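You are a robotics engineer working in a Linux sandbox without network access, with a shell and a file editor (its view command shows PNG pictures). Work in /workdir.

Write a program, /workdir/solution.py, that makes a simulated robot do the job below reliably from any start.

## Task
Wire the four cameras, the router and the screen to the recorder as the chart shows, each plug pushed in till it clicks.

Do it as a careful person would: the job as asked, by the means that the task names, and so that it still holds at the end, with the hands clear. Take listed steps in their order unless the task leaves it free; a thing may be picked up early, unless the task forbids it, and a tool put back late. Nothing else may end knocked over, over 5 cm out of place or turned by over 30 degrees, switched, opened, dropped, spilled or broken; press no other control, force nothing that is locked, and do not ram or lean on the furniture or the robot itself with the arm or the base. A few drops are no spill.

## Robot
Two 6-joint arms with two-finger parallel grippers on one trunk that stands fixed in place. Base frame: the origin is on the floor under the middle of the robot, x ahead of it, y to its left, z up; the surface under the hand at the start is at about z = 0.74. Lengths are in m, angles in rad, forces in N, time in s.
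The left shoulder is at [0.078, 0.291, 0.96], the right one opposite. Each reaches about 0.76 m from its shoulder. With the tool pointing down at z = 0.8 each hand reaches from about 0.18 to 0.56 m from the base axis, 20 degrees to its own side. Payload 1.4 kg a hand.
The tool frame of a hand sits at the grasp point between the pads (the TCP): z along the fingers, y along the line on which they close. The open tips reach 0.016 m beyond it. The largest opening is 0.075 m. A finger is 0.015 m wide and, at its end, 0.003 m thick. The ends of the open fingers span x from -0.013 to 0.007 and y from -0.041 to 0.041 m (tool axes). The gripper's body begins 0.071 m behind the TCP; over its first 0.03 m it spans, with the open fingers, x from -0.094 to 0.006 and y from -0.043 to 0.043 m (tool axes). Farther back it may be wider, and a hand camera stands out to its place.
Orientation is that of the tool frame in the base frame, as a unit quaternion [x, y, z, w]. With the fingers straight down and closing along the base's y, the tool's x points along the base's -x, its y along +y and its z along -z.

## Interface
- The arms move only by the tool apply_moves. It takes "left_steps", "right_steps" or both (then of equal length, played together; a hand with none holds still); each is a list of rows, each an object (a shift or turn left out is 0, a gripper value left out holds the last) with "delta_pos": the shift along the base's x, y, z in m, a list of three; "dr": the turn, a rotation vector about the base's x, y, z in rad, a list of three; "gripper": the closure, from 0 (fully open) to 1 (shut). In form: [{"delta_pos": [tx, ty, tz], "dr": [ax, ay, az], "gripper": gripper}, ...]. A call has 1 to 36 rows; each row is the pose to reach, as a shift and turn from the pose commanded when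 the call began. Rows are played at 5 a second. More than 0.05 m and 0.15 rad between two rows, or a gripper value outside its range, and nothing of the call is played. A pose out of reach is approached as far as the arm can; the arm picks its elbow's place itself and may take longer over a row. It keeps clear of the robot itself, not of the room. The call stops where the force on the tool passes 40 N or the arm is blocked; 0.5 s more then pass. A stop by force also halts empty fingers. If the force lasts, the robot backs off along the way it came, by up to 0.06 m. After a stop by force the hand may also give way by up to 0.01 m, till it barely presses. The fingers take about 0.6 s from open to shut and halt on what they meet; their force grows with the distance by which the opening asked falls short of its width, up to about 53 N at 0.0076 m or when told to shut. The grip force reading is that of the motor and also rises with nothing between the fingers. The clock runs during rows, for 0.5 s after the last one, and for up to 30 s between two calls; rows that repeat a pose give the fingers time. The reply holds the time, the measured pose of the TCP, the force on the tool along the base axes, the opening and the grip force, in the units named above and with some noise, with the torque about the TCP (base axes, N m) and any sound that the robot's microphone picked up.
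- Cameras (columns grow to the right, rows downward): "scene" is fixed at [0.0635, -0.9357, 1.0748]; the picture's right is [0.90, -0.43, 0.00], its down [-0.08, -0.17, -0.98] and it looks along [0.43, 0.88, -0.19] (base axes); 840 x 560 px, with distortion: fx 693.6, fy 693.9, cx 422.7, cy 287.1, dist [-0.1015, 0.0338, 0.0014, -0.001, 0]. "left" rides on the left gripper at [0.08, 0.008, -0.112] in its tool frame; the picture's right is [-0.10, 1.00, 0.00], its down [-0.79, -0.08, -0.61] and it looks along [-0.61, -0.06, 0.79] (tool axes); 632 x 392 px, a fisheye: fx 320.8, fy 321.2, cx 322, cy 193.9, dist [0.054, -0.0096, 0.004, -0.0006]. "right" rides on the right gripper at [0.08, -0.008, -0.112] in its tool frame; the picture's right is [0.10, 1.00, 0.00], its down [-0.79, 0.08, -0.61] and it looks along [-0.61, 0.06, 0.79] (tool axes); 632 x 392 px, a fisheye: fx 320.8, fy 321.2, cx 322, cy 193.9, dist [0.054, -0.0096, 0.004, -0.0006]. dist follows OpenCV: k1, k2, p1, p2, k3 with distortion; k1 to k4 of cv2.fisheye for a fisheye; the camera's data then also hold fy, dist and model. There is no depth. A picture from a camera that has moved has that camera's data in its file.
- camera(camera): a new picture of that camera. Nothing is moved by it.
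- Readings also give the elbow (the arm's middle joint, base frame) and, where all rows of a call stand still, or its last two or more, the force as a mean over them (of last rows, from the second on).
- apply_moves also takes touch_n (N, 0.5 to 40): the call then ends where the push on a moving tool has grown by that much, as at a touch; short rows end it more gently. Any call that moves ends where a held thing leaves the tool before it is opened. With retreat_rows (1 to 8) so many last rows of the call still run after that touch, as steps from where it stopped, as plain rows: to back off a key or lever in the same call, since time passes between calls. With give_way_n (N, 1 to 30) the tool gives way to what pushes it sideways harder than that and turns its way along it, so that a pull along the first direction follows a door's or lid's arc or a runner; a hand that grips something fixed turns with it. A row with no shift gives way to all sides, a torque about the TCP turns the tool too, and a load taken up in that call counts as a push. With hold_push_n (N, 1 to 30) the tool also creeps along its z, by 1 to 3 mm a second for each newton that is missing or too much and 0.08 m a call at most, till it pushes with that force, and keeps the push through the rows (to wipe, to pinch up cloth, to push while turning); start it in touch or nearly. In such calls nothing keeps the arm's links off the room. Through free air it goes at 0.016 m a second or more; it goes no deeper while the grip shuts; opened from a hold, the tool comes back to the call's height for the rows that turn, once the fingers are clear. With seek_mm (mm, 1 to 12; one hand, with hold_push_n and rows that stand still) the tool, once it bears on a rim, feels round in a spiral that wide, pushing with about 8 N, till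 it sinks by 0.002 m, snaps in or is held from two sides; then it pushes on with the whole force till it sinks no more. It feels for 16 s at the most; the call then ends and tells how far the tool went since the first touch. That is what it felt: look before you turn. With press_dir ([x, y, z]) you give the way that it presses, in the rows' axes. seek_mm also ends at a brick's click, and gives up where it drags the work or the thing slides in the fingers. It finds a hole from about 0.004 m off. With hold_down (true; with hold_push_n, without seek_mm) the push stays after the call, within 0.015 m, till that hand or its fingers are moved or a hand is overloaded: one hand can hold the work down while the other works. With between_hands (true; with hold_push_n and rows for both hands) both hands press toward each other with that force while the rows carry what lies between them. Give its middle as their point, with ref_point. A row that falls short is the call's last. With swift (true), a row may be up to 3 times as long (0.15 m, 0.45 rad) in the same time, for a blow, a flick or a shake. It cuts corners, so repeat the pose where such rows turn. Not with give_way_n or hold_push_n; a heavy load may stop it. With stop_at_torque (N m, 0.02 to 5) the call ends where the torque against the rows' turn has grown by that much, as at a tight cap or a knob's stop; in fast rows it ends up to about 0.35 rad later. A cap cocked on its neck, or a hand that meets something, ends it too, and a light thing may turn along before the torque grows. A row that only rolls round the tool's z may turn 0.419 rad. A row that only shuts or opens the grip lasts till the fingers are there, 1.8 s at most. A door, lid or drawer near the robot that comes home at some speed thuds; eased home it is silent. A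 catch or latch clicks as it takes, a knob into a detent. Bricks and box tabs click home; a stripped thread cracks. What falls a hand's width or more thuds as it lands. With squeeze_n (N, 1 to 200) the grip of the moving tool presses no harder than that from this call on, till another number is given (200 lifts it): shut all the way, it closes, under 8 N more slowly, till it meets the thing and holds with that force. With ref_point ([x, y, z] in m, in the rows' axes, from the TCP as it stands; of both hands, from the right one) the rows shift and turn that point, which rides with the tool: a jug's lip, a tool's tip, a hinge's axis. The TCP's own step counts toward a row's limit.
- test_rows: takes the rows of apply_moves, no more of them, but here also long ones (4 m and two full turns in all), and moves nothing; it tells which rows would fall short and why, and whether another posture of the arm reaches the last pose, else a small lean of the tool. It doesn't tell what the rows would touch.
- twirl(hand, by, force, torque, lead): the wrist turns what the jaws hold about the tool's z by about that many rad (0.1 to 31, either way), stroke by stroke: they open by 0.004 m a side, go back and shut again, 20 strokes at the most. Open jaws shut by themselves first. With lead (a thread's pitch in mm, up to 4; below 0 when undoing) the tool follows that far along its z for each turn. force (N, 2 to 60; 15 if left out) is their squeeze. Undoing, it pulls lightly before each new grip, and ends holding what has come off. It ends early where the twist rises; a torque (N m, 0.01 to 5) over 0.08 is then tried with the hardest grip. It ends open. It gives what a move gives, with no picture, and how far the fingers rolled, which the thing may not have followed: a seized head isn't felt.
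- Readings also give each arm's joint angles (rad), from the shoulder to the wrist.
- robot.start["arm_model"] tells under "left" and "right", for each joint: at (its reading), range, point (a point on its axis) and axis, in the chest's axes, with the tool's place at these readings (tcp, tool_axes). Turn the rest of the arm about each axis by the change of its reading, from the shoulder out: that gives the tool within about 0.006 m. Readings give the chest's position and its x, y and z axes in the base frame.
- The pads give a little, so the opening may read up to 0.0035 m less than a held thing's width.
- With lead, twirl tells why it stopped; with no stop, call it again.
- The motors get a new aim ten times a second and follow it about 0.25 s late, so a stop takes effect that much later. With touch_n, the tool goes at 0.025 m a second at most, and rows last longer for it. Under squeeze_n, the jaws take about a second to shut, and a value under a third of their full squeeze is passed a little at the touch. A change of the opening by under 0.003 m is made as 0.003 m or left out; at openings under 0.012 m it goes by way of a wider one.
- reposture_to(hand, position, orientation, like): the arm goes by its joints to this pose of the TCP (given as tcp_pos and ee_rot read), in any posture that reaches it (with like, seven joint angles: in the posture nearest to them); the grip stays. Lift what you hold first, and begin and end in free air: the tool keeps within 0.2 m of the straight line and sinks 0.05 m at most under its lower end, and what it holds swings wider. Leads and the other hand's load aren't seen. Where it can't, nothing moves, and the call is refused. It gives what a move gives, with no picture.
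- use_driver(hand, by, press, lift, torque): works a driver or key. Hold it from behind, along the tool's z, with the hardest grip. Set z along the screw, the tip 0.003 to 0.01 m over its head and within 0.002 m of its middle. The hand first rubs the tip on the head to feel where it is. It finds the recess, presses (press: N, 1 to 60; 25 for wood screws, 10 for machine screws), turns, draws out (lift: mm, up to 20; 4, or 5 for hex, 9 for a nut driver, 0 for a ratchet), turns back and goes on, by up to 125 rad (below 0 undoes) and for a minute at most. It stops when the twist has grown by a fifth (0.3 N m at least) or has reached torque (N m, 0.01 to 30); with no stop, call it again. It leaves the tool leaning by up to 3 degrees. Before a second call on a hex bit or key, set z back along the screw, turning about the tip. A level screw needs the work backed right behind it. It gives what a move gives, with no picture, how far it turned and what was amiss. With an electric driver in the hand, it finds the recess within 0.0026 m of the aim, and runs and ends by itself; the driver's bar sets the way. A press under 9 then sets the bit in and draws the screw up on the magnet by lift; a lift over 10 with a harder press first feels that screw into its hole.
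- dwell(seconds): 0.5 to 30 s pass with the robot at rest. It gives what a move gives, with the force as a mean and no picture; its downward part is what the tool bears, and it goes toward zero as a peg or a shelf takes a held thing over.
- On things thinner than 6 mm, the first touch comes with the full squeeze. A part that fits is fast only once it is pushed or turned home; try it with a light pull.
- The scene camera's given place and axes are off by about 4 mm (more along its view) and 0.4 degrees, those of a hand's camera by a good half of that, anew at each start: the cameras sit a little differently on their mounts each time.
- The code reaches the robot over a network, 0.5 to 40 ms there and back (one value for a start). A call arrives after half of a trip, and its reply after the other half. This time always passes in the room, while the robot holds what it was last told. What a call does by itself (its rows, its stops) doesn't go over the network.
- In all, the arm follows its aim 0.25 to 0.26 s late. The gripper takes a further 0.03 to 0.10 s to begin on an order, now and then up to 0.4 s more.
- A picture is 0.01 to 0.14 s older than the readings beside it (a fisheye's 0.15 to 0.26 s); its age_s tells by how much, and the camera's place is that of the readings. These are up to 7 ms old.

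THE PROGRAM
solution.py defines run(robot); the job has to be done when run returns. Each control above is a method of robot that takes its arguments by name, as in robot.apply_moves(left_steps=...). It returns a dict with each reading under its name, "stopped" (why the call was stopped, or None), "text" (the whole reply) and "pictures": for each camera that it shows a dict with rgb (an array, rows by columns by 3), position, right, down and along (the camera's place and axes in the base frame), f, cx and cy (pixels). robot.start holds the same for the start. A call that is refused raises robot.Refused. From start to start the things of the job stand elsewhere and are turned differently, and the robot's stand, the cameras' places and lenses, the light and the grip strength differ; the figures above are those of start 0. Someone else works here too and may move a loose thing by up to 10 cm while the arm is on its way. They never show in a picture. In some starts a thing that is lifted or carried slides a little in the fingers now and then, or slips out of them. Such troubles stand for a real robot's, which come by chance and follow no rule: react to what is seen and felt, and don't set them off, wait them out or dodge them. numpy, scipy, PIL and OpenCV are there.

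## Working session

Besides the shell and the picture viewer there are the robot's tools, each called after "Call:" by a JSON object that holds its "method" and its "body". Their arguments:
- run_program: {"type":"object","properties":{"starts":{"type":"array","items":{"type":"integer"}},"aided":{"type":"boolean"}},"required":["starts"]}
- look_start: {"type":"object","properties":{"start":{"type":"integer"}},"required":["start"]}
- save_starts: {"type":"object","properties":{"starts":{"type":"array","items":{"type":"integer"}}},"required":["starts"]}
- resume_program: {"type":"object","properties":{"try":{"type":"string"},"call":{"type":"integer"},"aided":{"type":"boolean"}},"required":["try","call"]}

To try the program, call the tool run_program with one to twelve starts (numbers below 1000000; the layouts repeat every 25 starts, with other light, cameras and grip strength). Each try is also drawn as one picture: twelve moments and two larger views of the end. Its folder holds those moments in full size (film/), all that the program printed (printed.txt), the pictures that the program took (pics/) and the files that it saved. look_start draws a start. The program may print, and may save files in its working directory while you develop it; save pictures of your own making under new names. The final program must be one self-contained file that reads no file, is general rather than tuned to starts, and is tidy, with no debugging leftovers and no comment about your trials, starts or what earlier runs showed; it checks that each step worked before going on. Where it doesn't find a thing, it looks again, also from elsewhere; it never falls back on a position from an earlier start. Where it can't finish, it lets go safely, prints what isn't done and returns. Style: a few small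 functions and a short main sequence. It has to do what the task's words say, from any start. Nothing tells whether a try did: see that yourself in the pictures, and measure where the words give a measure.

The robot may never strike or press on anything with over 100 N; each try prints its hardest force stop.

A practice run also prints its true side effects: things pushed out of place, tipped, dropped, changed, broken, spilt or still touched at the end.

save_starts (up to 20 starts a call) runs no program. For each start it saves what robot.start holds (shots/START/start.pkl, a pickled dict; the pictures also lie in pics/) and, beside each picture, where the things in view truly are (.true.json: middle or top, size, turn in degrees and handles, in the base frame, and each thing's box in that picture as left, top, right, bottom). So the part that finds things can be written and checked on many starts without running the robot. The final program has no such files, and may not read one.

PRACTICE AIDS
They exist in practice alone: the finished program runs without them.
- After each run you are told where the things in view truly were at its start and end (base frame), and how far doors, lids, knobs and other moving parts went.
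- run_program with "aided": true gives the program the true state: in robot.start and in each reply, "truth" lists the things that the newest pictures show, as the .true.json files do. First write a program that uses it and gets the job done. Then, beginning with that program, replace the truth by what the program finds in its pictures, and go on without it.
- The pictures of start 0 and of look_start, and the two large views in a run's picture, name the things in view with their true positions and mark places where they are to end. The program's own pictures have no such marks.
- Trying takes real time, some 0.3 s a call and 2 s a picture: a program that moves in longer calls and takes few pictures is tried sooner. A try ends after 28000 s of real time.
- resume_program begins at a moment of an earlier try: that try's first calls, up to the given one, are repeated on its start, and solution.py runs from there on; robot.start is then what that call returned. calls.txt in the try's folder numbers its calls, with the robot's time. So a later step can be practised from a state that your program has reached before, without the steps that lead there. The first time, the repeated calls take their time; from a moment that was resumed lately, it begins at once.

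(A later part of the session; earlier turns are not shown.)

```bash
cd /workdir; for d in $(ls -d runs/* | tail -3); do echo $d; grep -E "=====|PLUGGED|FAILED|lead to|END|stopped|move failed|laid" $d/out.txt | cut -c1-150; done
```

```text
runs/012_start0
[  16   30.3] ===== 0 ('white', 'ROUTER') {} resume at 16
[  31   57.3] laid [-100.7    1.5   45.5] ypr[-45.9   0.4   0.1]
   [#68 t=112.7] {'stopped': 'stopped in row 3 (left hand): the held thing left the tool; the commanded pose is now the measured one'}
white lead to ROUTER: the plug slipped out of the fingers
white lead to ROUTER: no hand can get at the plug
white lead to ROUTER: no hand can get at the plug
white lead to ROUTER: no hand can get at the plug
white lead to ROUTER: no hand can get at the plug
white lead to ROUTER: no hand can get at the plug
white lead to ROUTER: no hand can get at the plug
[ 118  187.0] ===== 1 ('white', 'NET') {} resume at 117
white lead to NET: no hand can get at the plug
white lead to NET: the plug is not where it was seen
white lead to NET: no hand can get at the plug
white lead to NET: no hand can get at the plug
white lead to NET: no hand can get at the plug
white lead to NET: the plug is not where it was seen
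white lead to NET: no hand can get at the plug
white lead to NET: no hand can get at the plug
[ 186  292.5] ===== 2 ('black', 'MONITOR') {} resume at 185
[ 240  373.4] PLUGGED MONITOR
[ 240  373.4] ===== 3 ('black', 'SCREEN') {} resume at 239
[ 268  412.4] PLUGGED SCREEN
[ 268  412.4] ===== 4 ('yellow', '2') {} resume at 267
   [#296 t=453.0] {'stopped': 'stopped in row 3 (right hand): the arm was blocked; the commanded pose is now the measured one'}
[ 310  469.2] PLUGGED 2
[ 310  469.2] ===== 5 ('yellow', 'YARD', (-0.21, 0)) {} resume at 309
[ 326  498.3] laid [-205.3    5.6   56.2] ypr[24.  -2.6 -3.5]
[ 326  498.3] ===== 6 ('red', '4') {} resume at 326
[ 354  538.5] PLUGGED 4
[ 354  538.5] ===== 7 ('red', 'JETTY') {} resume at 353
[ 369  563.0] laid [-136.1  -46.7   68.8] ypr[-44.8  -6.2  -0.7]
   [#401 t=611.8] {'stopped': 'stopped in row 2 (right hand): the force on the tool passed its limit at 40 N (the readings are from after the stop); t
   [#418 t=633.7] {'stopped': 'stopped in row 2 (right hand): the force on the tool passed its limit at 40 N (the readings are from after the stop); t
   [#436 t=658.2] {'stopped': 'stopped in row 3 (right hand): the force on the tool passed its limit at 40 N (the readings are from after the stop); t
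[ 453  678.0] PLUGGED JETTY
[ 453  678.0] ===== 8 ('yellow', 'YARD') {} resume at 452
[ 468  706.6] laid [-76.2  24.5  63.1] ypr[47.  -3.6  0.4]
   [#499 t=755.8] {'stopped': 'stopped in row 3 (left hand): the arm was blocked; the commanded pose is now the measured one'}
   [#516 t=778.8] {'stopped': 'stopped in row 3 (left hand): the force on the tool passed its limit at 40 N (the readings are from after the stop); th
   [#534 t=802.9] {'stopped': 'stopped in row 3 (left hand): the force on the tool passed its limit at 40 N (the readings are from after the stop); th
   [#548 t=820.8] {'stopped': 'stopped in row 3 (left hand): the force on the tool passed its limit at 40 N (the readings are from after the stop); th
   [#564 t=841.9] {'stopped': 'stopped in row 3 (left hand): the force on the tool passed its limit at 40 N (the readings are from after the stop); th
[ 565  843.4] FAILED YARD
[ 569  853.5] laid [-87.4  22.   58.5] ypr[-1.4 -2.4  6.1]
yellow lead to YARD: the fingers did not close on the plug alone
yellow lead to YARD: the fingers did not close on the plug alone
yellow lead to YARD: the fingers did not close on the plug alone
yellow lead to YARD: the fingers did not close on the plug alone
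[ 622  967.7] move failed left [-62.5 -54.5  79.8] ypr[115.   26.3 180. ]
yellow lead to YARD: the fingers did not close on the plug alone
[ 626  976.4] move failed left [-63.5 -40.3  44.3] ypr[ 125.    28.1 -167.4]
yellow lead to YARD: the way to the plug is barred
[ 626  976.4] ===== 9 ('blue', 'GATE') {} resume at 625
blue lead to GATE: the fingers did not close on the plug alone
blue lead to GATE: the fingers did not close on the plug alone
blue lead to GATE: the plug is not where it was seen
blue lead to GATE: the plug is not where it was seen
blue lead to GATE: the plug is not where it was seen
blue lead to GATE: the fingers did not close on the plug alone
blue lead to GATE: the plug is not where it was seen
blue lead to GATE: the plug is not where it was seen
[ 741 1198.3] ===== 10 ('blue', '1') {} resume at 740
[ 751 1210.4] move failed left [-282.6 -107.6   90. ] ypr[  7.8  14.3 180. ]
[ 751 1210.4] move failed left [-285.1 -107.9   85. ] ypr[  7.8   2.7 180. ]
blue lead to 1: the plug is not where it was seen
[ 762 1216.6] move failed left [-285.5 -109.8   90. ] ypr[  7.7  14.3 180. ]
[ 762 1216.6] move failed left [-288.6 -110.2   85. ] ypr[  7.7  -0.6 180. ]
blue lead to 1: the plug is not where it was seen
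[ 779 1224.4] move failed left [-309.7 -138.6   85. ] ypr[  4.3   1.4 180. ]
[ 780 1224.4] move failed left [-309.2 -138.5   43.2] ypr[  4.4   1.2 180. ]
blue lead to 1: the way to the plug is barred
[ 790 1233.0] move failed left [-286.6 -109.6   90. ] ypr[  7.6  14.3 180. ]
[ 790 1233.0] move failed left [-284.6 -109.4   85. ] ypr[  7.6  -0.1 180. ]
blue lead to 1: the plug is not where it was seen
[ 796 1236.0] move failed right [-230.  -60.  140.] ypr[180.   17.2 180. ]
[ 796 1236.0] move failed right [-230. -180.  140.] ypr[180.   17.2 180. ]
[ 796 1236.0] move failed right [-244.3 -359.3  233.2] ypr[162.9  12.2 179.9]
blue lead to 1: the plug is not where it was seen
[ 800 1240.7] move failed right [-290. -300.  140.] ypr[180.   17.2 180. ]
[ 800 1240.7] move failed right [-290.   60.  140.] ypr[180.   17.2 180. ]
[ 800 1240.7] move failed right [-230. -180.  140.] ypr[180.   17.2 180. ]
[ 800 1240.7] move failed right [-230.  -60.  140.] ypr[180.   17.2 180. ]
[ 800 1240.7] move failed right [-230. -300.  140.] ypr[180.   17.2 180. ]
[ 800 1240.7] move failed right [-230.   60.  140.] ypr[180.   17.2 180. ]
[ 800 1240.7] move failed right [-244.3 -359.3  233.2] ypr[162.9  12.2 179.9]
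blue lead to 1: the plug is not where it was seen
[ 807 1246.1] move failed right [-230. -180.  140.] ypr[180.   17.2 180. ]
[ 807 1246.1] move failed right [-230.  -60.  140.] ypr[180.   17.2 180. ]
[ 807 1246.1] move failed right [-230. -300.  140.] ypr[180.   17.2 180. ]
[ 807 1246.1] move failed right [-244.3 -359.3  233.2] ypr[162.9  12.2 179.9]
[ 807 1246.1] move failed left [-297.5 -128.5   90. ] ypr[  5.5  14.3 180. ]
[ 807 1246.1] move failed left [-295.5 -128.3   85. ] ypr[  5.5   0.1 180. ]
blue lead to 1: the plug is not where it was seen
[ 811 1249.5] move failed right [-230. -180.  140.] ypr[180.   17.2 180. ]
[ 811 1249.5] move failed right [-230.  -60.  140.] ypr[180.   17.2 180. ]
[ 811 1249.5] move failed right [-230. -300.  140.] ypr[180.   17.2 180. ]
[ 811 1249.5] move failed right [-244.3 -359.3  233.2] ypr[162.9  12.2 179.9]
blue lead to 1: the plug is not where it was seen
[ 813 1251.0] ===== 11 ('green', 'PORCH') {} resume at 812
[ 816 1254.4] move failed right [-225.4   15.4   90. ] ypr[-114.3   14.3  180. ]
[ 816 1254.4] move failed right [-232.     0.6   85. ] ypr[-114.3   43.1 -180. ]
green lead to PORCH: the plug is not where it was seen
[ 817 1254.4] move failed right [-290.  -60.  140.] ypr[180.   17.2 180. ]
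[ 817 1254.4] move failed right [-290.   60.  140.] ypr[180.   17.2 180. ]
[ 817 1254.4] move failed right [-290. -180.  140.] ypr[180.   17.2 180. ]
[ 817 1254.4] move failed right [-244.3 -359.3  233.2] ypr[162.9  12.2 179.9]
[ 820 1256.9] move failed right [-244.1  -23.    90. ] ypr[-118.9   14.3 -180. ]
[ 820 1256.9] move failed right [-251.6  -36.5   85. ] ypr[-118.9   38.6 -180. ]
green lead to PORCH: the plug is not where it was seen
[ 821 1256.9] move failed right [-290.   60.  140.] ypr[180.   17.2 180. ]
[ 821 1256.9] move failed right [-290. -180.  140.] ypr[180.   17.2 180. ]
[ 821 1256.9] move failed right [-244.3 -359.3  233.2] ypr[162.9  12.2 179.9]
[ 824 1259.7] move failed right [-243.3  -25.    90. ] ypr[-119.8   14.3 -180. ]
[ 824 1259.7] move failed right [-250.9  -38.3   85. ] ypr[-119.8   37.8 -180. ]
green lead to PORCH: the plug is not where it was seen
[ 825 1259.7] move failed right [-290.   60.  140.] ypr[180.   17.2 180. ]
[ 825 1259.7] move failed right [-290. -180.  140.] ypr[180.   17.2 180. ]
[ 825 1259.7] move failed right [-244.3 -359.3  233.2] ypr[162.9  12.2 179.9]
[ 828 1262.3] move failed right [-243.2  -24.7   90. ] ypr[-119.3   14.3 -180. ]
[ 828 1262.3] move failed right [-247.8  -32.9   85. ] ypr[-119.3   38.  -180. ]
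green lead to PORCH: the plug is not where it was seen
[ 829 1262.3] move failed right [-290. -180.  140.] ypr[180.   17.2 180. ]
[ 829 1262.3] move failed right [-244.3 -359.3  233.2] ypr[162.9  12.2 179.9]
[ 832 1264.8] move failed right [-255.8  -30.9   90. ] ypr[-120.9   14.3 -180. ]
[ 832 1264.8] move failed right [-263.5  -43.8   85. ] ypr[-120.9   36.  -180. ]
green lead to PORCH: the plug is not where it was seen
[ 833 1264.8] move failed right [-290. -180.  140.] ypr[180.   17.2 180. ]
[ 833 1264.8] move failed right [-244.3 -359.3  233.2] ypr[162.9  12.2 179.9]
[ 836 1267.2] move failed right [-253.1  -29.4   90. ] ypr[-122.2   14.3 -180. ]
[ 836 1267.2] move failed right [-254.7  -39.2   85. ] ypr[-138.3   33.5  152.3]
green lead to PORCH: the plug is not where it was seen
[ 837 1267.2] move failed right [-244.3 -359.3  233.2] ypr[162.9  12.2 179.9]
[ 840 1270.2] move failed right [-253.3  -29.7   90. ] ypr[-121.9   14.3 -180. ]
[ 840 1270.2] move failed right [-256.5  -38.5   85. ] ypr[-130.2   35.6  166. ]
green lead to PORCH: the plug is not where it was seen
[ 841 1270.2] move failed right [-244.3 -359.3  233.2] ypr[162.9  12.2 179.9]
[ 844 1272.9] move failed right [-252.3  -30.7   90. ] ypr[-119.4   14.3 -180. ]
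[ 844 1272.9] move failed right [-261.5  -42.8   85. ] ypr[-111.1   35.4 -166. ]
green lead to PORCH: the plug is not where it was seen
[ 845 1272.9] ===== 12 ('green', '3') {} resume at 844
[ 845 1272.9] move failed right [-290.  -60.  140.] ypr[180.   17.2 180. ]
[ 845 1272.9] move failed right [-290.   60.  140.] ypr[180.   17.2 180. ]
[ 845 1272.9] move failed right [-290. -180.  140.] ypr[180.   17.2 180. ]
[ 845 1272.9] move failed right [-244.3 -359.3  233.2] ypr[162.9  12.2 179.9]
[ 848 1275.8] move failed right [-296.2  -48.1   90. ] ypr[-141.8   14.3 -180. ]
[ 848 1275.8] move failed right [-303.3  -53.7   85. ] ypr[-141.8   36.   180. ]
green lead to 3: the plug is not where it was seen
[ 849 1275.8] move failed right [-290.  -60.  140.] ypr[180.   17.2 180. ]
[ 849 1275.8] move failed right [-290.   60.  140.] ypr[180.   17.2 180. ]
[ 849 1275.8] move failed right [-290. -180.  140.] ypr[180.   17.2 180. ]
[ 849 1275.8] move failed right [-244.3 -359.3  233.2] ypr[162.9  12.2 179.9]
[ 852 1278.6] move failed right [-297.6  -49.1   90. ] ypr[-141.5   14.3 -180. ]
[ 852 1278.6] move failed right [-309.4  -58.4   85. ] ypr[-141.5   36.1 -180. ]
green lead to 3: the plug is not where it was seen
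[ 853 1278.6] move failed right [-290.   60.  140.] ypr[180.   17.2 180. ]
[ 853 1278.6] move failed right [-290. -180.  140.] ypr[180.   17.2 180. ]
[ 853 1278.6] move failed right [-244.3 -359.3  233.2] ypr[162.9  12.2 179.9]
[ 856 1281.7] move failed right [-298.5  -49.7   90. ] ypr[-141.6   14.3 -180. ]
[ 856 1281.7] move failed right [-310.3  -59.    85. ] ypr[-141.6   35.8 -180. ]
green lead to 3: the plug is not where it was seen
[ 857 1281.7] move failed right [-290.   60.  140.] ypr[180.   17.2 180. ]
[ 857 1281.7] move failed right [-290. -180.  140.] ypr[180.   17.2 180. ]
[ 857 1281.7] move failed right [-244.3 -359.3  233.2] ypr[162.9  12.2 179.9]
[ 860 1284.4] move failed right [-299.1  -50.2   90. ] ypr[-145.    14.3 -180. ]
[ 860 1284.4] move failed right [-302.2  -57.6   85. ] ypr[-154.5   21.6  155.5]
green lead to 3: the plug is not where it was seen
[ 861 1284.4] move failed right [-290. -180.  140.] ypr[180.   17.2 180. ]
[ 861 1284.4] move failed right [-244.3 -359.3  233.2] ypr[162.9  12.2 179.9]
[ 864 1287.4] move failed right [-300.6  -50.6   90. ] ypr[-141.4   14.3 -180. ]
[ 864 1287.4] move failed right [-310.6  -58.6   85. ] ypr[-141.4   24.  -180. ]
green lead to 3: the plug is not where it was seen
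[ 865 1287.4] move failed right [-290. -180.  140.] ypr[180.   17.2 180. ]
[ 865 1287.4] move failed right [-244.3 -359.3  233.2] ypr[162.9  12.2 179.9]
[ 868 1290.0] move failed right [-301.8  -51.2   90. ] ypr[-141.4   14.3 -180. ]
[ 868 1290.0] move failed right [-307.1  -55.5   85. ] ypr[-141.4   24.2 -180. ]
green lead to 3: the plug is not where it was seen
[ 869 1290.0] move failed right [-244.3 -359.3  233.2] ypr[162.9  12.2 179.9]
[ 872 1292.6] move failed right [-302.   -51.3   90. ] ypr[-139.8   14.3  180. ]
[ 872 1292.6] move failed right [-310.   -55.5   85. ] ypr[-132.1   34.  -166.3]
green lead to 3: the plug is not where it was seen
[ 873 1292.6] move failed right [-244.3 -359.3  233.2] ypr[162.9  12.2 179.9]
[ 875 1293.5] move failed left [-260.   445.8  234.1] ypr[-162.5   11.8  180. ]
[ 875 1293.5] move failed right [-305.3  -53.4   90. ] ypr[-142.2   14.3 -180. ]
[ 875 1293.5] move failed right [-312.3  -58.8   85. ] ypr[-142.2   35.  -180. ]
green lead to 3: the plug is not where it was seen
[ 876 1293.5] move failed right [-244.3 -359.3  233.2] ypr[162.9  12.2 179.9]
[ 876 1293.5] END real 2842 cpu 190 missing {'PORCH', 'ROUTER', 'GATE', '3', 'NET', '1', 'YARD'}
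runs/012_start4
[  16   30.9] ===== 0 ('white', 'ROUTER') {} resume at 16
[  31   59.4] laid [-144.3    1.5   50. ] ypr[-45.7   0.3  -0. ]
   [#62 t=105.0] {'stopped': 'stopped in row 3 (left hand): the arm was blocked; the commanded pose is now the measured one'}
   [#76 t=122.8] {'stopped': 'stopped in row 3 (left hand): the arm was blocked; the commanded pose is now the measured one'}
   [#78 t=125.7] {'stopped': 'stopped in row 2 (left hand): the force on the tool passed its limit at 58 N (the readings are from after the stop); the
   [#93 t=143.8] {'stopped': 'stopped in row 2 (left hand): the force on the tool passed its limit at 60 N (the readings are from after the stop); the
   [#107 t=160.5] {'stopped': 'stopped in row 7 (left hand): the force on the tool passed its limit at 48 N (the readings are from after the stop); th
[ 107  160.5] move failed left [-49.1 202.8  55.1] ypr[-174.2   55.  -174. ]
   [#108 t=161.4] {'stopped': 'stopped in row 3 (left hand): the force on the tool passed its limit at 49 N (the readings are from after the stop); th
   [#110 t=162.6] {'stopped': 'stopped in row 3 (left hand): the force on the tool passed its limit at 44 N (the readings are from after the stop); th
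   [#112 t=163.8] {'stopped': 'stopped in row 3 (left hand): the force on the tool passed its limit at 43 N (the readings are from after the stop); th
   [#114 t=165.0] {'stopped': 'stopped in row 3 (left hand): the force on the tool passed its limit at 40 N (the readings are from after the stop); th
[ 128  181.5] FAILED ROUTER
   [#129 t=183.8] {'stopped': 'stopped in row 3 (left hand): the force on the tool passed its limit at 54 N (the readings are from after the stop); th
< truncated lines 206-782 >
...ailed right [-290. -180.  140.] ypr[180.   17.2 180. ]
[ 880 1249.3] move failed right [-230.  -60.  140.] ypr[180.   17.2 180. ]
[ 880 1249.3] move failed right [-192.3 -307.8  231.3] ypr[162.8  12.  179.9]
[ 880 1249.3] move failed left [-290.  180.  140.] ypr[180.   17.2 180. ]
[ 880 1249.3] move failed left [-230.   60.  140.] ypr[180.   17.2 180. ]
[ 880 1249.3] move failed left [-205.6  494.1  232.5] ypr[-162.5   12.4  180. ]
[ 880 1249.3] move failed right [-230. -180.  140.] ypr[180.   17.2 180. ]
[ 880 1249.3] move failed right [-290. -300.  140.] ypr[180.   17.2 180. ]
[ 880 1249.3] move failed right [-192.3 -307.8  231.3] ypr[162.8  12.  179.9]
[ 880 1249.3] move failed left [-230.  180.  140.] ypr[180.   17.2 180. ]
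[ 880 1249.3] move failed left [-205.6  494.1  232.5] ypr[-162.5   12.4  180. ]
[ 880 1249.3] move failed right [-230. -300.  140.] ypr[180.   17.2 180. ]
[ 880 1249.3] move failed right [-192.3 -307.8  231.3] ypr[162.8  12.  179.9]
[ 880 1249.3] move failed left [-290.  300.  140.] ypr[180.   17.2 180. ]
[ 880 1249.3] move failed left [-170.   60.  140.] ypr[180.   17.2 180. ]
[ 880 1249.3] move failed left [-205.6  494.1  232.5] ypr[-162.5   12.4  180. ]
[ 880 1249.3] move failed right [-170. -180.  140.] ypr[180.   17.2 180. ]
[ 880 1249.3] move failed right [-192.3 -307.8  231.3] ypr[162.8  12.  179.9]
[ 880 1249.3] move failed left [-230.  300.  140.] ypr[180.   17.2 180. ]
[ 880 1249.3] move failed left [-170.  180.  140.] ypr[180.   17.2 180. ]
[ 880 1249.3] move failed left [-205.6  494.1  232.5] ypr[-162.5   12.4  180. ]
[ 880 1249.3] move failed right [-170. -300.  140.] ypr[180.   17.2 180. ]
[ 880 1249.3] move failed right [-192.3 -307.8  231.3] ypr[162.8  12.  179.9]
[ 880 1249.3] move failed left [-170.  300.  140.] ypr[180.   17.2 180. ]
[ 880 1249.3] move failed left [-290.  -60.  140.] ypr[180.   17.2 180. ]
[ 880 1249.3] move failed left [-290.   60.  140.] ypr[180.   17.2 180. ]
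green lead to 3: no loose plug is in sight
[ 880 1249.3] move failed left [-205.6  494.1  232.5] ypr[-162.5   12.4  180. ]
[ 880 1249.3] move failed right [-290. -180.  140.] ypr[180.   17.2 180. ]
[ 880 1249.3] move failed right [-230.  -60.  140.] ypr[180.   17.2 180. ]
[ 880 1249.3] move failed right [-192.3 -307.8  231.3] ypr[162.8  12.  179.9]
[ 880 1249.3] move failed left [-290.  180.  140.] ypr[180.   17.2 180. ]
[ 880 1249.3] move failed left [-230.   60.  140.] ypr[180.   17.2 180. ]
[ 880 1249.3] move failed left [-205.6  494.1  232.5] ypr[-162.5   12.4  180. ]
[ 880 1249.3] move failed right [-230. -180.  140.] ypr[180.   17.2 180. ]
[ 880 1249.3] move failed right [-290. -300.  140.] ypr[180.   17.2 180. ]
[ 880 1249.3] move failed right [-192.3 -307.8  231.3] ypr[162.8  12.  179.9]
[ 880 1249.3] move failed left [-230.  180.  140.] ypr[180.   17.2 180. ]
[ 880 1249.3] move failed left [-205.6  494.1  232.5] ypr[-162.5   12.4  180. ]
[ 880 1249.3] move failed right [-230. -300.  140.] ypr[180.   17.2 180. ]
[ 880 1249.3] move failed right [-192.3 -307.8  231.3] ypr[162.8  12.  179.9]
[ 880 1249.3] move failed left [-290.  300.  140.] ypr[180.   17.2 180. ]
[ 880 1249.3] move failed left [-170.   60.  140.] ypr[180.   17.2 180. ]
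[ 880 1249.3] move failed left [-205.6  494.1  232.5] ypr[-162.5   12.4  180. ]
[ 880 1249.3] move failed right [-170. -180.  140.] ypr[180.   17.2 180. ]
[ 880 1249.3] move failed right [-192.3 -307.8  231.3] ypr[162.8  12.  179.9]
[ 880 1249.3] move failed left [-230.  300.  140.] ypr[180.   17.2 180. ]
[ 880 1249.3] move failed left [-170.  180.  140.] ypr[180.   17.2 180. ]
[ 880 1249.3] move failed left [-205.6  494.1  232.5] ypr[-162.5   12.4  180. ]
[ 880 1249.3] move failed right [-170. -300.  140.] ypr[180.   17.2 180. ]
[ 880 1249.3] move failed right [-192.3 -307.8  231.3] ypr[162.8  12.  179.9]
[ 880 1249.3] move failed left [-170.  300.  140.] ypr[180.   17.2 180. ]
[ 880 1249.3] move failed left [-290.  -60.  140.] ypr[180.   17.2 180. ]
[ 880 1249.3] move failed left [-290.   60.  140.] ypr[180.   17.2 180. ]
green lead to 3: no loose plug is in sight
[ 880 1249.3] move failed left [-230.  -60.  140.] ypr[180.   17.2 180. ]
[ 880 1249.3] move failed left [-290.  180.  140.] ypr[180.   17.2 180. ]
[ 880 1249.3] move failed left [-230.   60.  140.] ypr[180.   17.2 180. ]
[ 880 1249.3] move failed left [-205.6  494.1  232.5] ypr[-162.5   12.4  180. ]
[ 880 1249.3] move failed right [-230. -180.  140.] ypr[180.   17.2 180. ]
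[ 880 1249.3] move failed right [-290. -300.  140.] ypr[180.   17.2 180. ]
[ 880 1249.3] move failed right [-192.3 -307.8  231.3] ypr[162.8  12.  179.9]
[ 880 1249.3] move failed left [-230.  180.  140.] ypr[180.   17.2 180. ]
[ 880 1249.3] move failed left [-205.6  494.1  232.5] ypr[-162.5   12.4  180. ]
[ 880 1249.3] move failed right [-230. -300.  140.] ypr[180.   17.2 180. ]
[ 880 1249.3] move failed right [-192.3 -307.8  231.3] ypr[162.8  12.  179.9]
[ 880 1249.3] move failed left [-290.  300.  140.] ypr[180.   17.2 180. ]
[ 880 1249.3] move failed left [-170.   60.  140.] ypr[180.   17.2 180. ]
[ 880 1249.3] move failed left [-205.6  494.1  232.5] ypr[-162.5   12.4  180. ]
[ 880 1249.3] move failed right [-170. -180.  140.] ypr[180.   17.2 180. ]
[ 880 1249.3] move failed right [-192.3 -307.8  231.3] ypr[162.8  12.  179.9]
[ 880 1249.3] move failed left [-230.  300.  140.] ypr[180.   17.2 180. ]
[ 880 1249.3] move failed left [-170.  180.  140.] ypr[180.   17.2 180. ]
[ 880 1249.3] move failed left [-205.6  494.1  232.5] ypr[-162.5   12.4  180. ]
[ 880 1249.3] move failed right [-170. -300.  140.] ypr[180.   17.2 180. ]
[ 880 1249.3] move failed right [-192.3 -307.8  231.3] ypr[162.8  12.  179.9]
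[ 880 1249.3] move failed left [-170.  300.  140.] ypr[180.   17.2 180. ]
[ 880 1249.3] move failed left [-290.  -60.  140.] ypr[180.   17.2 180. ]
[ 880 1249.3] move failed left [-290.   60.  140.] ypr[180.   17.2 180. ]
[ 880 1249.3] move failed left [-205.6  494.1  232.5] ypr[-162.5   12.4  180. ]
[ 880 1249.3] move failed right [-290. -180.  140.] ypr[180.   17.2 180. ]
green lead to 3: no loose plug is in sight
[ 880 1249.3] move failed right [-230.  -60.  140.] ypr[180.   17.2 180. ]
[ 880 1249.3] move failed right [-192.3 -307.8  231.3] ypr[162.8  12.  179.9]
[ 880 1249.3] move failed left [-290.  180.  140.] ypr[180.   17.2 180. ]
[ 880 1249.3] move failed left [-230.   60.  140.] ypr[180.   17.2 180. ]
[ 880 1249.3] move failed left [-205.6  494.1  232.5] ypr[-162.5   12.4  180. ]
[ 880 1249.3] move failed right [-230. -180.  140.] ypr[180.   17.2 180. ]
[ 880 1249.3] move failed right [-290. -300.  140.] ypr[180.   17.2 180. ]
[ 880 1249.3] move failed right [-192.3 -307.8  231.3] ypr[162.8  12.  179.9]
[ 880 1249.3] move failed left [-230.  180.  140.] ypr[180.   17.2 180. ]
[ 880 1249.3] move failed left [-205.6  494.1  232.5] ypr[-162.5   12.4  180. ]
[ 880 1249.3] move failed right [-230. -300.  140.] ypr[180.   17.2 180. ]
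[ 880 1249.3] move failed right [-192.3 -307.8  231.3] ypr[162.8  12.  179.9]
[ 880 1249.3] move failed left [-290.  300.  140.] ypr[180.   17.2 180. ]
[ 880 1249.3] move failed left [-170.   60.  140.] ypr[180.   17.2 180. ]
[ 880 1249.3] move failed left [-205.6  494.1  232.5] ypr[-162.5   12.4  180. ]
[ 880 1249.3] move failed right [-170. -180.  140.] ypr[180.   17.2 180. ]
[ 880 1249.3] move failed right [-192.3 -307.8  231.3] ypr[162.8  12.  179.9]
[ 880 1249.3] move failed left [-230.  300.  140.] ypr[180.   17.2 180. ]
[ 880 1249.3] move failed left [-170.  180.  140.] ypr[180.   17.2 180. ]
[ 880 1249.3] move failed left [-205.6  494.1  232.5] ypr[-162.5   12.4  180. ]
[ 880 1249.3] move failed right [-170. -300.  140.] ypr[180.   17.2 180. ]
[ 880 1249.3] move failed right [-192.3 -307.8  231.3] ypr[162.8  12.  179.9]
[ 880 1249.3] move failed left [-170.  300.  140.] ypr[180.   17.2 180. ]
[ 880 1249.3] move failed left [-290.  -60.  140.] ypr[180.   17.2 180. ]
[ 880 1249.3] move failed left [-290.   60.  140.] ypr[180.   17.2 180. ]
[ 880 1249.3] move failed left [-205.6  494.1  232.5] ypr[-162.5   12.4  180. ]
[ 880 1249.3] move failed right [-290. -180.  140.] ypr[180.   17.2 180. ]
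green lead to 3: no loose plug is in sight
[ 880 1249.3] move failed right [-192.3 -307.8  231.3] ypr[162.8  12.  179.9]
[ 880 1249.3] END real 2197 cpu 187 missing {'1', 'NET', 'ROUTER', '4', 'PORCH', '3', 'JETTY', 'YARD', 'GATE'}
runs/012_start9
[  16   30.8] ===== 0 ('white', 'ROUTER') {} resume at 16
[  18   33.9] move failed left [-80.  25.  90.] ypr[ 78.3  14.3 180. ]
[  31   58.2] laid [-145.7    1.5   45.2] ypr[-45.8   0.5  -0.1]
[  79  128.5] FAILED ROUTER
[  83  137.2] laid [-145.7    1.4   50.2] ypr[-0.1  0.4  0.6]
[  98  161.5] laid [-144.1    4.5   61.3] ypr[-22.4  -0.   52.8]
white lead to ROUTER: the fingers did not close on the plug alone
[ 164  258.1] FAILED ROUTER
[ 168  266.7] laid [-162.1   17.    47.2] ypr[-0.1  0.3  0.3]
[ 216  334.0] FAILED ROUTER
[ 220  342.6] laid [-144.8   -0.9   53. ] ypr[ 0.  -0.1 -0.3]
   [#246 t=377.8] {'stopped': 'stopped in row 3 (left hand): the arm was blocked; the commanded pose is now the measured one'}
   [#258 t=392.8] {'stopped': 'stopped in row 3 (left hand): the arm was blocked; the commanded pose is now the measured one'}
   [#270 t=408.0] {'stopped': 'stopped in row 3 (left hand): the arm was blocked; the commanded pose is now the measured one'}
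   [#282 t=423.6] {'stopped': 'stopped in row 3 (left hand): the arm was blocked; the commanded pose is now the measured one'}
   [#294 t=439.6] {'stopped': 'stopped in row 3 (left hand): the arm was blocked; the commanded pose is now the measured one'}
[ 295  441.4] FAILED ROUTER
   [#296 t=443.3] {'stopped': 'stopped in row 4 (left hand): the force on the tool passed its limit at 53 N (the readings are from after the stop); th
[ 296  443.3] move failed left [-170.9   15.7   40.2] ypr[-177.6   39.  -177.1]
[ 300  455.6] laid [-160.    21.3   54. ] ypr[1.1 1.4 2.2]
white lead to ROUTER: the fingers did not close on the plug alone
[ 310  472.1] ===== 1 ('white', 'NET') {} resume at 310
   [#352 t=529.7] {'stopped': 'stopped in row 3 (left hand): the arm was blocked; the commanded pose is now the measured one'}
[ 367  547.3] PLUGGED NET
[ 367  547.3] ===== 2 ('black', 'MONITOR') {} resume at 366
[ 400  596.4] PLUGGED MONITOR
[ 400  596.4] ===== 3 ('black', 'SCREEN') {} resume at 399
black lead to SCREEN: the plug slipped out of the fingers
[ 471  700.1] FAILED SCREEN
[ 475  708.8] laid [-131.1   18.4   49.1] ypr[ 0.2  0.1 -0.3]
   [#501 t=744.8] {'stopped': 'stopped in row 3 (right hand): the arm was blocked; the commanded pose is now the measured one'}
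   [#520 t=769.5] {'stopped': 'stopped in row 1 (right hand): the arm was blocked; the commanded pose is now the measured one'}
   [#534 t=787.8] {'stopped': 'stopped in row 3 (right hand): the arm was blocked; the commanded pose is now the measured one'}
   [#547 t=804.7] {'stopped': 'stopped in row 3 (right hand): the arm was blocked; the commanded pose is now the measured one'}
   [#560 t=821.5] {'stopped': 'stopped in row 3 (right hand): the arm was blocked; the commanded pose is now the measured one'}
[ 561  823.0] FAILED SCREEN
[ 565  831.2] laid [-96.3  -3.4  57.2] ypr[-0.2 -1.5 -0.6]
black lead to SCREEN: the fingers did not close on the plug alone
black lead to SCREEN: the fingers did not close on the plug alone
black lead to SCREEN: the fingers did not close on the plug alone
black lead to SCREEN: the fingers did not close on the plug alone
black lead to SCREEN: the fingers did not close on the plug alone
[ 619  925.1] ===== 4 ('yellow', '2') {} resume at 619
yellow lead to 2: the fingers did not close on the plug alone
yellow lead to 2: the fingers did not close on the plug alone
yellow lead to 2: the fingers did not close on the plug alone
yellow lead to 2: the fingers did not close on the plug alone
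yellow lead to 2: the fingers did not close on the plug alone
yellow lead to 2: the fingers did not close on the plug alone
yellow lead to 2: no hand can get at the plug
yellow lead to 2: no hand can get at the plug
[ 703 1072.0] ===== 5 ('yellow', 'YARD', (-0.21, 0)) {} resume at 702
yellow lead to YARD: the fingers did not close on the plug alone
[ 730 1121.2] laid [-158.9  -92.    53.9] ypr[45.4 -1.4 -0.3]
[ 730 1121.2] ===== 6 ('red', '4') {} resume at 730
red lead to 4: the fingers did not close on the plug alone
red lead to 4: the fingers did not close on the plug alone
red lead to 4: the fingers did not close on the plug alone
red lead to 4: the fingers did not close on the plug alone
red lead to 4: the fingers did not close on the plug alone
red lead to 4: the fingers did not close on the plug alone
red lead to 4: the fingers did not close on the plug alone
red lead to 4: the fingers did not close on the plug alone
[ 835 1310.5] ===== 7 ('red', 'JETTY') {} resume at 835
red lead to JETTY: the fingers did not close on the plug alone
red lead to JETTY: the fingers did not close on the plug alone
red lead to JETTY: the fingers did not close on the plug alone
red lead to JETTY: the fingers did not close on the plug alone
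red lead to JETTY: the fingers did not close on the plug alone
red lead to JETTY: the plug is not where it was seen
red lead to JETTY: the fingers did not close on the plug alone
red lead to JETTY: the fingers did not close on the plug alone
[ 957 1509.7] ===== 8 ('yellow', 'YARD') {} resume at 957
[ 967 1534.1] move failed left [-159.   -86.1   23.3] ypr[-106.4   39.2 -149.8]
[ 969 1537.1] move failed left [-177.9  -72.4   78.6] ypr[-106.4   39.2 -149.8]
yellow lead to YARD: the fingers did not close on the plug alone
[ 969 1537.1] move failed left [-170.  -60.  140.] ypr[180.   17.2 180. ]
yellow lead to YARD: the plug is not where it was seen
yellow lead to YARD: the plug is not where it was seen
yellow lead to YARD: the plug is not where it was seen
yellow lead to YARD: the plug is not where it was seen
yellow lead to YARD: the plug is not where it was seen
yellow lead to YARD: the plug is not where it was seen
yellow lead to YARD: the plug is not where it was seen
[1008 1601.2] ===== 9 ('blue', 'GATE') {} resume at 1007
blue lead to GATE: the fingers did not close on the plug alone
blue lead to GATE: the fingers did not close on the plug alone
blue lead to GATE: the fingers did not close on the plug alone
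[1073 1707.8] PLUGGED GATE
[1073 1707.8] ===== 10 ('blue', '1') {} resume at 1072
   [#1104 t=1753.3] {'stopped': 'stopped in row 3 (left hand): the force on the tool passed its limit at 40 N (the readings are from after the stop); 
[1119 1771.2] PLUGGED 1
[1119 1771.2] ===== 11 ('green', 'PORCH') {} resume at 1118
[1153 1822.5] PLUGGED PORCH
[1153 1822.5] ===== 12 ('green', '3') {} resume at 1152
[1184 1868.6] PLUGGED 3
[1185 1872.3] END real 3549 cpu 247 missing {'YARD', '2', 'ROUTER', '4', 'JETTY', 'SCREEN'}
```

```bash
cd /workdir && sed -n 1,42p runs/012_start0/out.txt | cut -c1-200; echo; awk '/===== 2 /,/===== 5 /' runs/012_start0/out.txt | cut -c1-170
```

```text
[   9   18.2] devices left True [ -0.4   0.3  10.4 -38.9 -21.9  76.  554.7 -46.4 738.3]
[  16   30.3] devices right True [ -1.1   3.1  12.2   4.7   1.2 -28.3 544.6 -41.1 737.5]
[  16   30.3] ===== 0 ('white', 'ROUTER') {} resume at 16
[  18   33.5] spot white marks 15 ['[-92.6  90.    5.2] -112 q0.84', '[-54.2  78.8   5.2] -106 q0.82']
[  18   33.5] grasp left grip [ 5.5  0.  11.5] tilt 0.30 rev False lean 0 open 0.034 leeway 0.39 room 0.008
[  20   38.8] spot white marks 3 ['[-56.5  75.6   4.5] -107 q0.82', '[-95.1  88.3   5.3] -109 q0.73']
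[  20   38.8] grasp left grip [-5.5  0.  11.5] tilt 0.30 rev False lean 0 open 0.034 leeway 0.42 room 0.006
[  22   42.3] refined [-56.7  76.1   4.9] ypr[-107.5    1.7   -1.5] 0.64 marks 2
[  24   45.7] shut 0.015 53.4 grip [-7.1  0.  12. ] ypr[-0.  25.8  0. ]
[  27   50.2] measure True 0.64 marks 6 w 0.015 grip [-8.5  0.3 14.6] ypr[ 0.7 31.1 -0.6] nose [-109.5   54.2   73.3]
[  31   57.3] laid [-100.7    1.5   45.5] ypr[-45.9   0.4   0.1]
[  33   60.0] spot white marks 15 ['[-113.4   17.3    5.1] -95 q0.89', '[-98.6  77.9   7.3] -71 q0.66']
[  35   61.9] spot white marks 15 ['[-114.4   14.8    6. ] -93 q0.86', '[-97.6  75.4   6.6] -79 q0.72']
[  35   61.9] grasp left grip [-16.2   0.    8.8] tilt 0.75 rev False lean 0 open 0.034 leeway 0.94 room 0.058
[  37   66.6] spot white marks 5 ['[-116.2   12.     4.3] -92 q0.85', '[-97.7  74.7   6. ] -79 q0.77', '[-323.  -120.4    6.3] -119 q0.63']
[  37   66.6] grasp left grip [-16.2   0.    8.8] tilt 0.75 rev False lean 0 open 0.034 leeway 0.97 room 0.057
[  39   70.3] refined [-97.6  74.1   4.8] ypr[-78.1  -8.1   1.9] 0.55 marks 8
[  41   73.6] shut 0.015 52.9 grip [-14.    0.   14.2] ypr[0. 0. 0.]
[  44   77.7] measure False 0.20 marks 6 w 0.015 grip [-5.1  0.9 22.9] ypr[-2.4 21.5  1.1] nose [-106.3   79.4   51.4]
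[  46   80.7] measure False 0.26 marks 18 w 0.015 grip [-15.9   0.2  17.8] ypr[-1.2 -7.6  2. ] nose [-31.5 199.5  38.3]
[  48   83.7] measure False 0.36 marks 16 w 0.015 grip [-17.9  -0.1  16.7] ypr[ -1.5 -14.1   3.4] nose [-13.5 211.6  36.1]
[  50   86.6] measure False 0.23 marks 17 w 0.015 grip [-13.9   0.2  18. ] ypr[-0.7 -3.   1.8] nose [-11.9 202.1  40.1]
[  52   89.5] measure False 0.19 marks 17 w 0.015 grip [-18.8   0.9  15.3] ypr[ -1.4 -16.2   0.6] nose [-11.  201.4  40.6]
[  54   92.4] measure False 0.15 marks 17 w 0.015 grip [-14.2  -0.1  15.4] ypr[-0.2 -2.   1.3] nose [-11.1 201.8  39.8]
[  55   95.2]    strain [ -18.    9.  -47. -176.   23.   -5.] [-13.0, 1.0, 3.3] tcp [-52.1 204.   47.5]
[  56   95.2] enter False (0, 0) [-12.5   0.7 -14.9] [-13.0, 1.0, 3.3]
[  59   99.6] measure False 0.35 marks 17 w 0.015 grip [-20.4  -0.7  14.1] ypr[  0.9 -15.5  -2.9] nose [-13.5 201.7  36.2]
[  61  102.5] measure False 0.00 marks 17 w 0.015 grip [-14.   -0.   13.9] ypr[-0. -0. -0.] nose [-11.9 201.6  36.9]
[  63  105.5] measure False 0.11 marks 17 w 0.0144 grip [-11.    4.3  22.8] ypr[0.2 5.6 0.5] nose [ -6.2 202.   42.1]
[  65  108.4] measure False 0.12 marks 14 w 0.0144 grip [-13.5   4.4  13.8] ypr[-1.4 -2.   0.3] nose [  7.5 202.7  58.8]
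[  67  111.1] enter True (0, 0.0015) [10.4  0.1  1. ] [-6.8, 0.3, 0.8]
   [#68 t=112.7] {'stopped': 'stopped in row 3 (left hand): the held thing left the tool; the commanded pose is now the measured one'}
[  68  112.7] press False [ 9.4  2.5 -4.8]
white lead to ROUTER: the plug slipped out of the fingers
[  72  120.1] spot white marks 16 []
[  74  122.0] spot white marks 14 ['[-10.5 134.7   7.8] -90 q0.84']
[  76  124.0] spot white marks 13 ['[ -9.3 135.6   7.1] -91 q0.84']
[  78  126.8] spot white marks 12 ['[-10.1 131.3   7.1] -87 q0.91']
white lead to ROUTER: no hand can get at the plug
[  80  130.3] spot white marks 17 ['[-11.5 132.9   8.1] -93 q0.87']
[  82  133.1] spot white marks 15 ['[ -9.8 130.3   7.1] -86 q0.94']
[  84  136.8] spot white marks 16 ['[-10.5 135.2   7.5] -91 q0.85']

[ 186  292.5] ===== 2 ('black', 'MONITOR') {} resume at 185
[ 188  297.0] spot black marks 16 ['[-76.5 -98.7   6.2] 82 q0.91', '[ -36.7 -105.2    6.6] 74 q0.82']
[ 188  297.0] grasp right grip [-16.2   0.    8.8] tilt 0.75 rev False lean 0 open 0.032 leeway 0.89 room 0.010
[ 191  305.9] spot black marks 5 ['[-76.9 -97.9   4.5] 82 q0.91', '[ -35.8 -104.4    4.6] 74 q0.87']
[ 191  305.9] grasp right grip [-10.2   0.    8.8] tilt 0.75 rev False lean 0 open 0.038 leeway 0.89 room 0.006
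[ 193  309.9] refined [ -36.1 -104.7    5.5] ypr[75.  -1.  -2.4] 0.81 marks 3
[ 195  313.1] shut 0.0189 52.9 grip [-12.    0.   12.1] ypr[0. 0. 0.]
[ 198  317.6] measure False 0.41 marks 4 w 0.0189 grip [-16.   -0.3  12.1] ypr[-0.3 -0.4 -0.5] nose [-108.4 -103.5   57.2]
[ 200  320.7] measure False 0.10 marks 17 w 0.0189 grip [-11.8   0.3  10.2] ypr[ 0.1  2.6 -0.7] nose [ -31.  -205.2   40.2]
[ 202  323.6] measure False 0.00 marks 15 w 0.0189 grip [-12.1   0.1  12.2] ypr[ 0. -0.  0.] nose [  -6.  -207.8   42.8]
[ 204  326.6] measure False 0.00 marks 15 w 0.0189 grip [-12.1   0.1  12.2] ypr[ 0. -0.  0.] nose [  -4.8 -208.1   43.3]
[ 206  329.5] measure False 0.00 marks 15 w 0.0189 grip [-12.    0.2  12.2] ypr[ 0. -0.  0.] nose [  -2.7 -208.1   46.1]
[ 208  332.4] measure False 0.00 marks 15 w 0.0189 grip [-12.    0.2  12.3] ypr[ 0. -0.  0.] nose [  -3.9 -207.2   45. ]
[ 210  335.1] enter False (0, 0) [ 2.6 -0.2 -0.5] [-8.7, -0.7, 2.7]
[ 213  339.3] measure False 0.00 marks 15 w 0.0189 grip [-12.    0.2  12.3] ypr[ 0. -0.  0.] nose [  -4.4 -207.3   45.2]
[ 215  342.0] enter False (0, 0.0015) [ 2.8 -0.   0.9] [-9.9, -0.9, 3.2]
[ 218  346.2] measure False 0.00 marks 15 w 0.0189 grip [-12.    0.2  12.2] ypr[-0. -0. -0.] nose [  -2.7 -207.5   44.4]
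[ 220  349.0] enter False (0, -0.0015) [ 1.2 -0.4 -5.2] [-5.9, -0.2, 1.7]
[ 223  353.2] measure False 0.00 marks 15 w 0.0189 grip [-12.    0.2  12.2] ypr[-0. -0. -0.] nose [  -4.9 -208.2   44.3]
[ 225  355.9] enter False (0.0015, 0) [2.8 0.4 0.9] [-9.0, 0.2, 4.6]
[ 228  360.1] measure False 0.00 marks 15 w 0.0189 grip [-12.    0.2  12.2] ypr[ 0. -0. -0.] nose [  -3.8 -208.    45.4]
[ 230  362.9] enter True (-0.0015, 0) [ 3.1 -0.5  0. ] [-9.2, -0.1, 3.4]
[ 231  364.2]    strain [  -1.   12.  -62. -148.   11.   -2.] [-13.2, -1.5, 4.3] tcp [ -32.  -208.7   57.1]
[ 232  365.3]    strain [  -2.    3.  -75. -210.   13.   -4.] [-20.3, -2.5, 5.6] tcp [ -31.5 -209.    56.4]
[ 233  366.5]    strain [  -4.   -4.  -88. -275.   14.   -4.] [-18.5, -1.7, 6.6] tcp [ -31.6 -209.8   55.8]
[ 234  367.7]    strain [  -6.  -11. -103. -335.   17.   -4.] [-24.7, -1.2, 5.3] tcp [ -31.4 -210.    55.6]
   [#235 t=368.8] {'heard': 'snap'}
[ 235  368.8]    strain [  -9.  -22. -117. -383.   18.   -6.] [-21.5, -1.2, 0.9] tcp [ -29.3 -209.8   54.9]
[ 236  370.4] press True [10.5 -2.4  0.1]
[ 240  373.4] PLUGGED MONITOR
[ 240  373.4] ===== 3 ('black', 'SCREEN') {} resume at 239
[ 242  375.7] spot black marks 12 ['[ -89.3 -141.6    5.5] 71 q0.89']
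[ 242  375.7] grasp right grip [-10.2   0.    8.8] tilt 0.75 rev False lean 0 open 0.038 leeway 0.86 room 0.020
[ 244  380.3] spot black marks 4 ['[ -89.8 -140.2    4.2] 71 q0.93']
[ 244  380.3] grasp right grip [-10.2   0.    8.8] tilt 0.75 rev False lean 0 open 0.038 leeway 0.86 room 0.021
[ 246  384.3] refined [ -90.  -141.1    6. ] ypr[71.3  0.2  0.4] 0.90 marks 2
[ 248  387.5] shut 0.0189 53.0 grip [-10.3   0.   11.1] ypr[0. 0. 0.]
[ 251  391.6] measure False 0.48 marks 2 w 0.0189 grip [-14.2  -0.1  11.9] ypr[-0.4  0.6 -0. ] nose [-107.2 -137.    63.7]
[ 253  394.5] measure False 0.14 marks 13 w 0.0189 grip [-9.7 -2.5  9.4] ypr[ 0.2  3.4 -0.5] nose [ -29.6 -115.3   40. ]
[ 255  397.5] measure False 0.00 marks 14 w 0.0189 grip [-10.3  -0.1  11.1] ypr[-0.  0. -0.] nose [  -4.3 -116.    44.7]
[ 257  400.4] measure False 0.00 marks 14 w 0.0189 grip [-10.3  -0.1  11.1] ypr[-0.  0. -0.] nose [  -4.1 -115.2   45.9]
[ 259  403.1] enter True (0, 0) [ 3.5  0.7 -0.6] [-4.8, -1.2, 1.5]
[ 260  404.4]    strain [ -18.   10.  -56. -141.   38.    3.] [-9.6, 0.2, 5.2] tcp [ -29.4 -114.7   55.3]
[ 261  405.5]    strain [ -22.    2.  -66. -201.   50.   -1.] [-15.4, -1.5, 0.9] tcp [ -28.5 -114.8   55. ]
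[ 262  406.7]    strain [ -26.   -7.  -77. -258.   61.   -2.] [-18.8, -2.6, 1.5] tcp [ -27.3 -115.1   54.6]
   [#263 t=407.8] {'heard': 'snap'}
[ 263  407.8]    strain [ -30.  -19.  -88. -304.   71.   -2.] [-18.2, -0.5, 1.6] tcp [ -24.9 -115.7   53.6]
[ 264  409.3] press True [11.9 -1.3 -0.3]
[ 268  412.4] PLUGGED SCREEN
[ 268  412.4] ===== 4 ('yellow', '2') {} resume at 267
[ 270  414.9] spot yellow marks 14 ['[-124.6  -54.6    5.8] 90 q0.90', '[-163.6  -51.6    4.8] 92 q0.87']
[ 270  414.9] grasp right grip [-16.2   0.    8.8] tilt 0.75 rev False lean 0 open 0.034 leeway 0.79 room 0.040
[ 272  419.6] spot yellow marks 9 ['[-166.3  -51.6    5.3] 91 q0.86', '[-126.3  -54.     4.7] 88 q0.77']
[ 272  419.6] grasp right grip [-10.2   0.    8.8] tilt 0.75 rev False lean 0 open 0.034 leeway 0.84 room 0.042
[ 274  422.9] refined [-125.9  -55.2    6.6] ypr[86.8  0.   0.8] 0.66 marks 11
[ 276  426.1] shut 0.015 53.0 grip [-10.7   0.   10. ] ypr[-0.  0. -0.]
[ 279  430.4] measure True 0.64 marks 5 w 0.015 grip [-13.1  -0.3  10.7] ypr[-1.7  0.2  0.4] nose [-106.5  -45.4   58.1]
[ 281  433.7] measure True 0.85 marks 11 w 0.015 grip [-12.3  -0.1  10.5] ypr[-1.2  0.4  0.4] nose [-30.   21.7  40.3]
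[ 283  436.6] measure True 0.90 marks 11 w 0.015 grip [-12.1  -0.2  10.5] ypr[-1.4 -0.1  0.7] nose [-3.6 21.5 45.6]
[ 285  439.5] measure True 0.90 marks 11 w 0.015 grip [-11.3  -0.4  11.6] ypr[-1.   3.5  1.2] nose [-4.6 22.1 45.5]
[ 287  442.2] enter True (0, 0) [5. 1. 1.] [-7.7, -2.6, 1.8]
[ 289  444.7]    strain [ -41.    6.  -59. -152.   38.    7.] [-8.4, 1.9, -0.1] tcp [-30.4  23.   57.2]
[ 290  445.8]    strain [ -49.    0.  -69. -205.   62.    8.] [-17.4, -2.7, 0.6] tcp [-30.5  22.3  56.2]
[ 291  446.9]    strain [ -59.   -5.  -77. -258.   85.    8.] [-18.7, -2.1, 1.9] tcp [-30.5  22.1  55.8]
[ 292  448.1]    strain [ -67.  -10.  -87. -310.  109.    8.] [-23.0, -3.1, 2.0] tcp [-30.4  21.5  55.6]
[ 293  449.2]    strain [ -78.  -15.  -96. -362.  129.    9.] [-28.0, -5.6, 2.5] tcp [-30.5  21.4  55.5]
[ 294  450.3]    strain [ -87.  -21. -105. -415.  154.    9.] [-27.3, -3.4, 0.7] tcp [-30.7  21.1  55. ]
[ 295  451.5]    strain [ -96.  -25. -116. -466.  176.    9.] [-26.4, -0.8, -2.1] tcp [-30.6  20.7  55.1]
   [#296 t=453.0] {'stopped': 'stopped in row 3 (right hand): the arm was blocked; the commanded pose is now the measured one'}
[ 296  453.0] press False [10.5 -1.6  1.5]
[ 299  457.4] measure True 0.64 marks 11 w 0.0153 grip [-13.3  -0.4  10.8] ypr[-0.  -0.3  1.1] nose [ 9.4 23.  44.8]
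[ 301  460.2] enter True (0, 0.0015) [ 9.4 -0.  -0.2] [-3.3, -0.9, -2.6]
[ 302  461.5]    strain [ -17.  -12.  -19. -101.   47.   -7.] [-10.2, -0.7, 2.9] tcp [-27.7  20.8  55.1]
[ 303  462.6]    strain [ -27.  -16.  -32. -149.   68.   -5.] [-11.6, -0.7, 1.8] tcp [-27.9  20.7  54.8]
[ 304  463.8]    strain [ -36.  -20.  -43. -202.   89.   -3.] [-12.9, -0.7, -1.5] tcp [-28.2  20.6  55. ]
   [#305 t=464.9] {'heard': 'snap'}
[ 305  464.9]    strain [ -43.  -31.  -54. -234.  110.   -5.] [-14.7, -1.4, -2.3] tcp [-25.3  21.3  53.7]
[ 306  466.4] press True [17.6 -1.6  1.7]
[ 310  469.2] PLUGGED 2
[ 310  469.2] ===== 5 ('yellow', 'YARD', (-0.21, 0)) {} resume at 309
```

```bash
cd /workdir && cat > dbg.py <<'E'
import sys,glob,cv2,numpy as np
# dbg.py run first last [pattern] [height]
def rows(files,H=260,W=1700):
    out=[];cur=[];w=0
    for f in files:
        im=cv2.imread(f) if isinstance(f,str) else f; im=cv2.resize(im,(im.shape[1]*H//im.shape[0],H),interpolation=cv2.INTER_AREA if H<im.shape[0] else cv2.INTER_CUBIC)
        if w+im.shape[1]>W and cur: out.append(np.hstack(cur)); cur=[];w=0
        cur.append(im); w+=im.shape[1]
    out.append(np.hstack(cur)); W=max(o.shape[1] for o in out)
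    cv2.imwrite('/workdir/tmp/a.png',np.vstack([cv2.copyMakeBorder(o,0,0,0,W-o.shape[1],0) for o in out]))
if __name__=='__main__':
    a=sys.argv; pat=a[4] if len(a)>4 else ''
    fs=[f for f in sorted(glob.glob(f'/workdir/runs/{a[1]}/dbg/*')) if int(a[2])<=int(f.split('/')[-1][:4])<=int(a[3]) and any(p in f.split('/')[-1] for p in pat.split(','))]
    print(len(fs)); rows(fs[:40],int(a[5]) if len(a)>5 else 260)
E
python3 dbg.py 012_start0 16 75
```

```text
20
```

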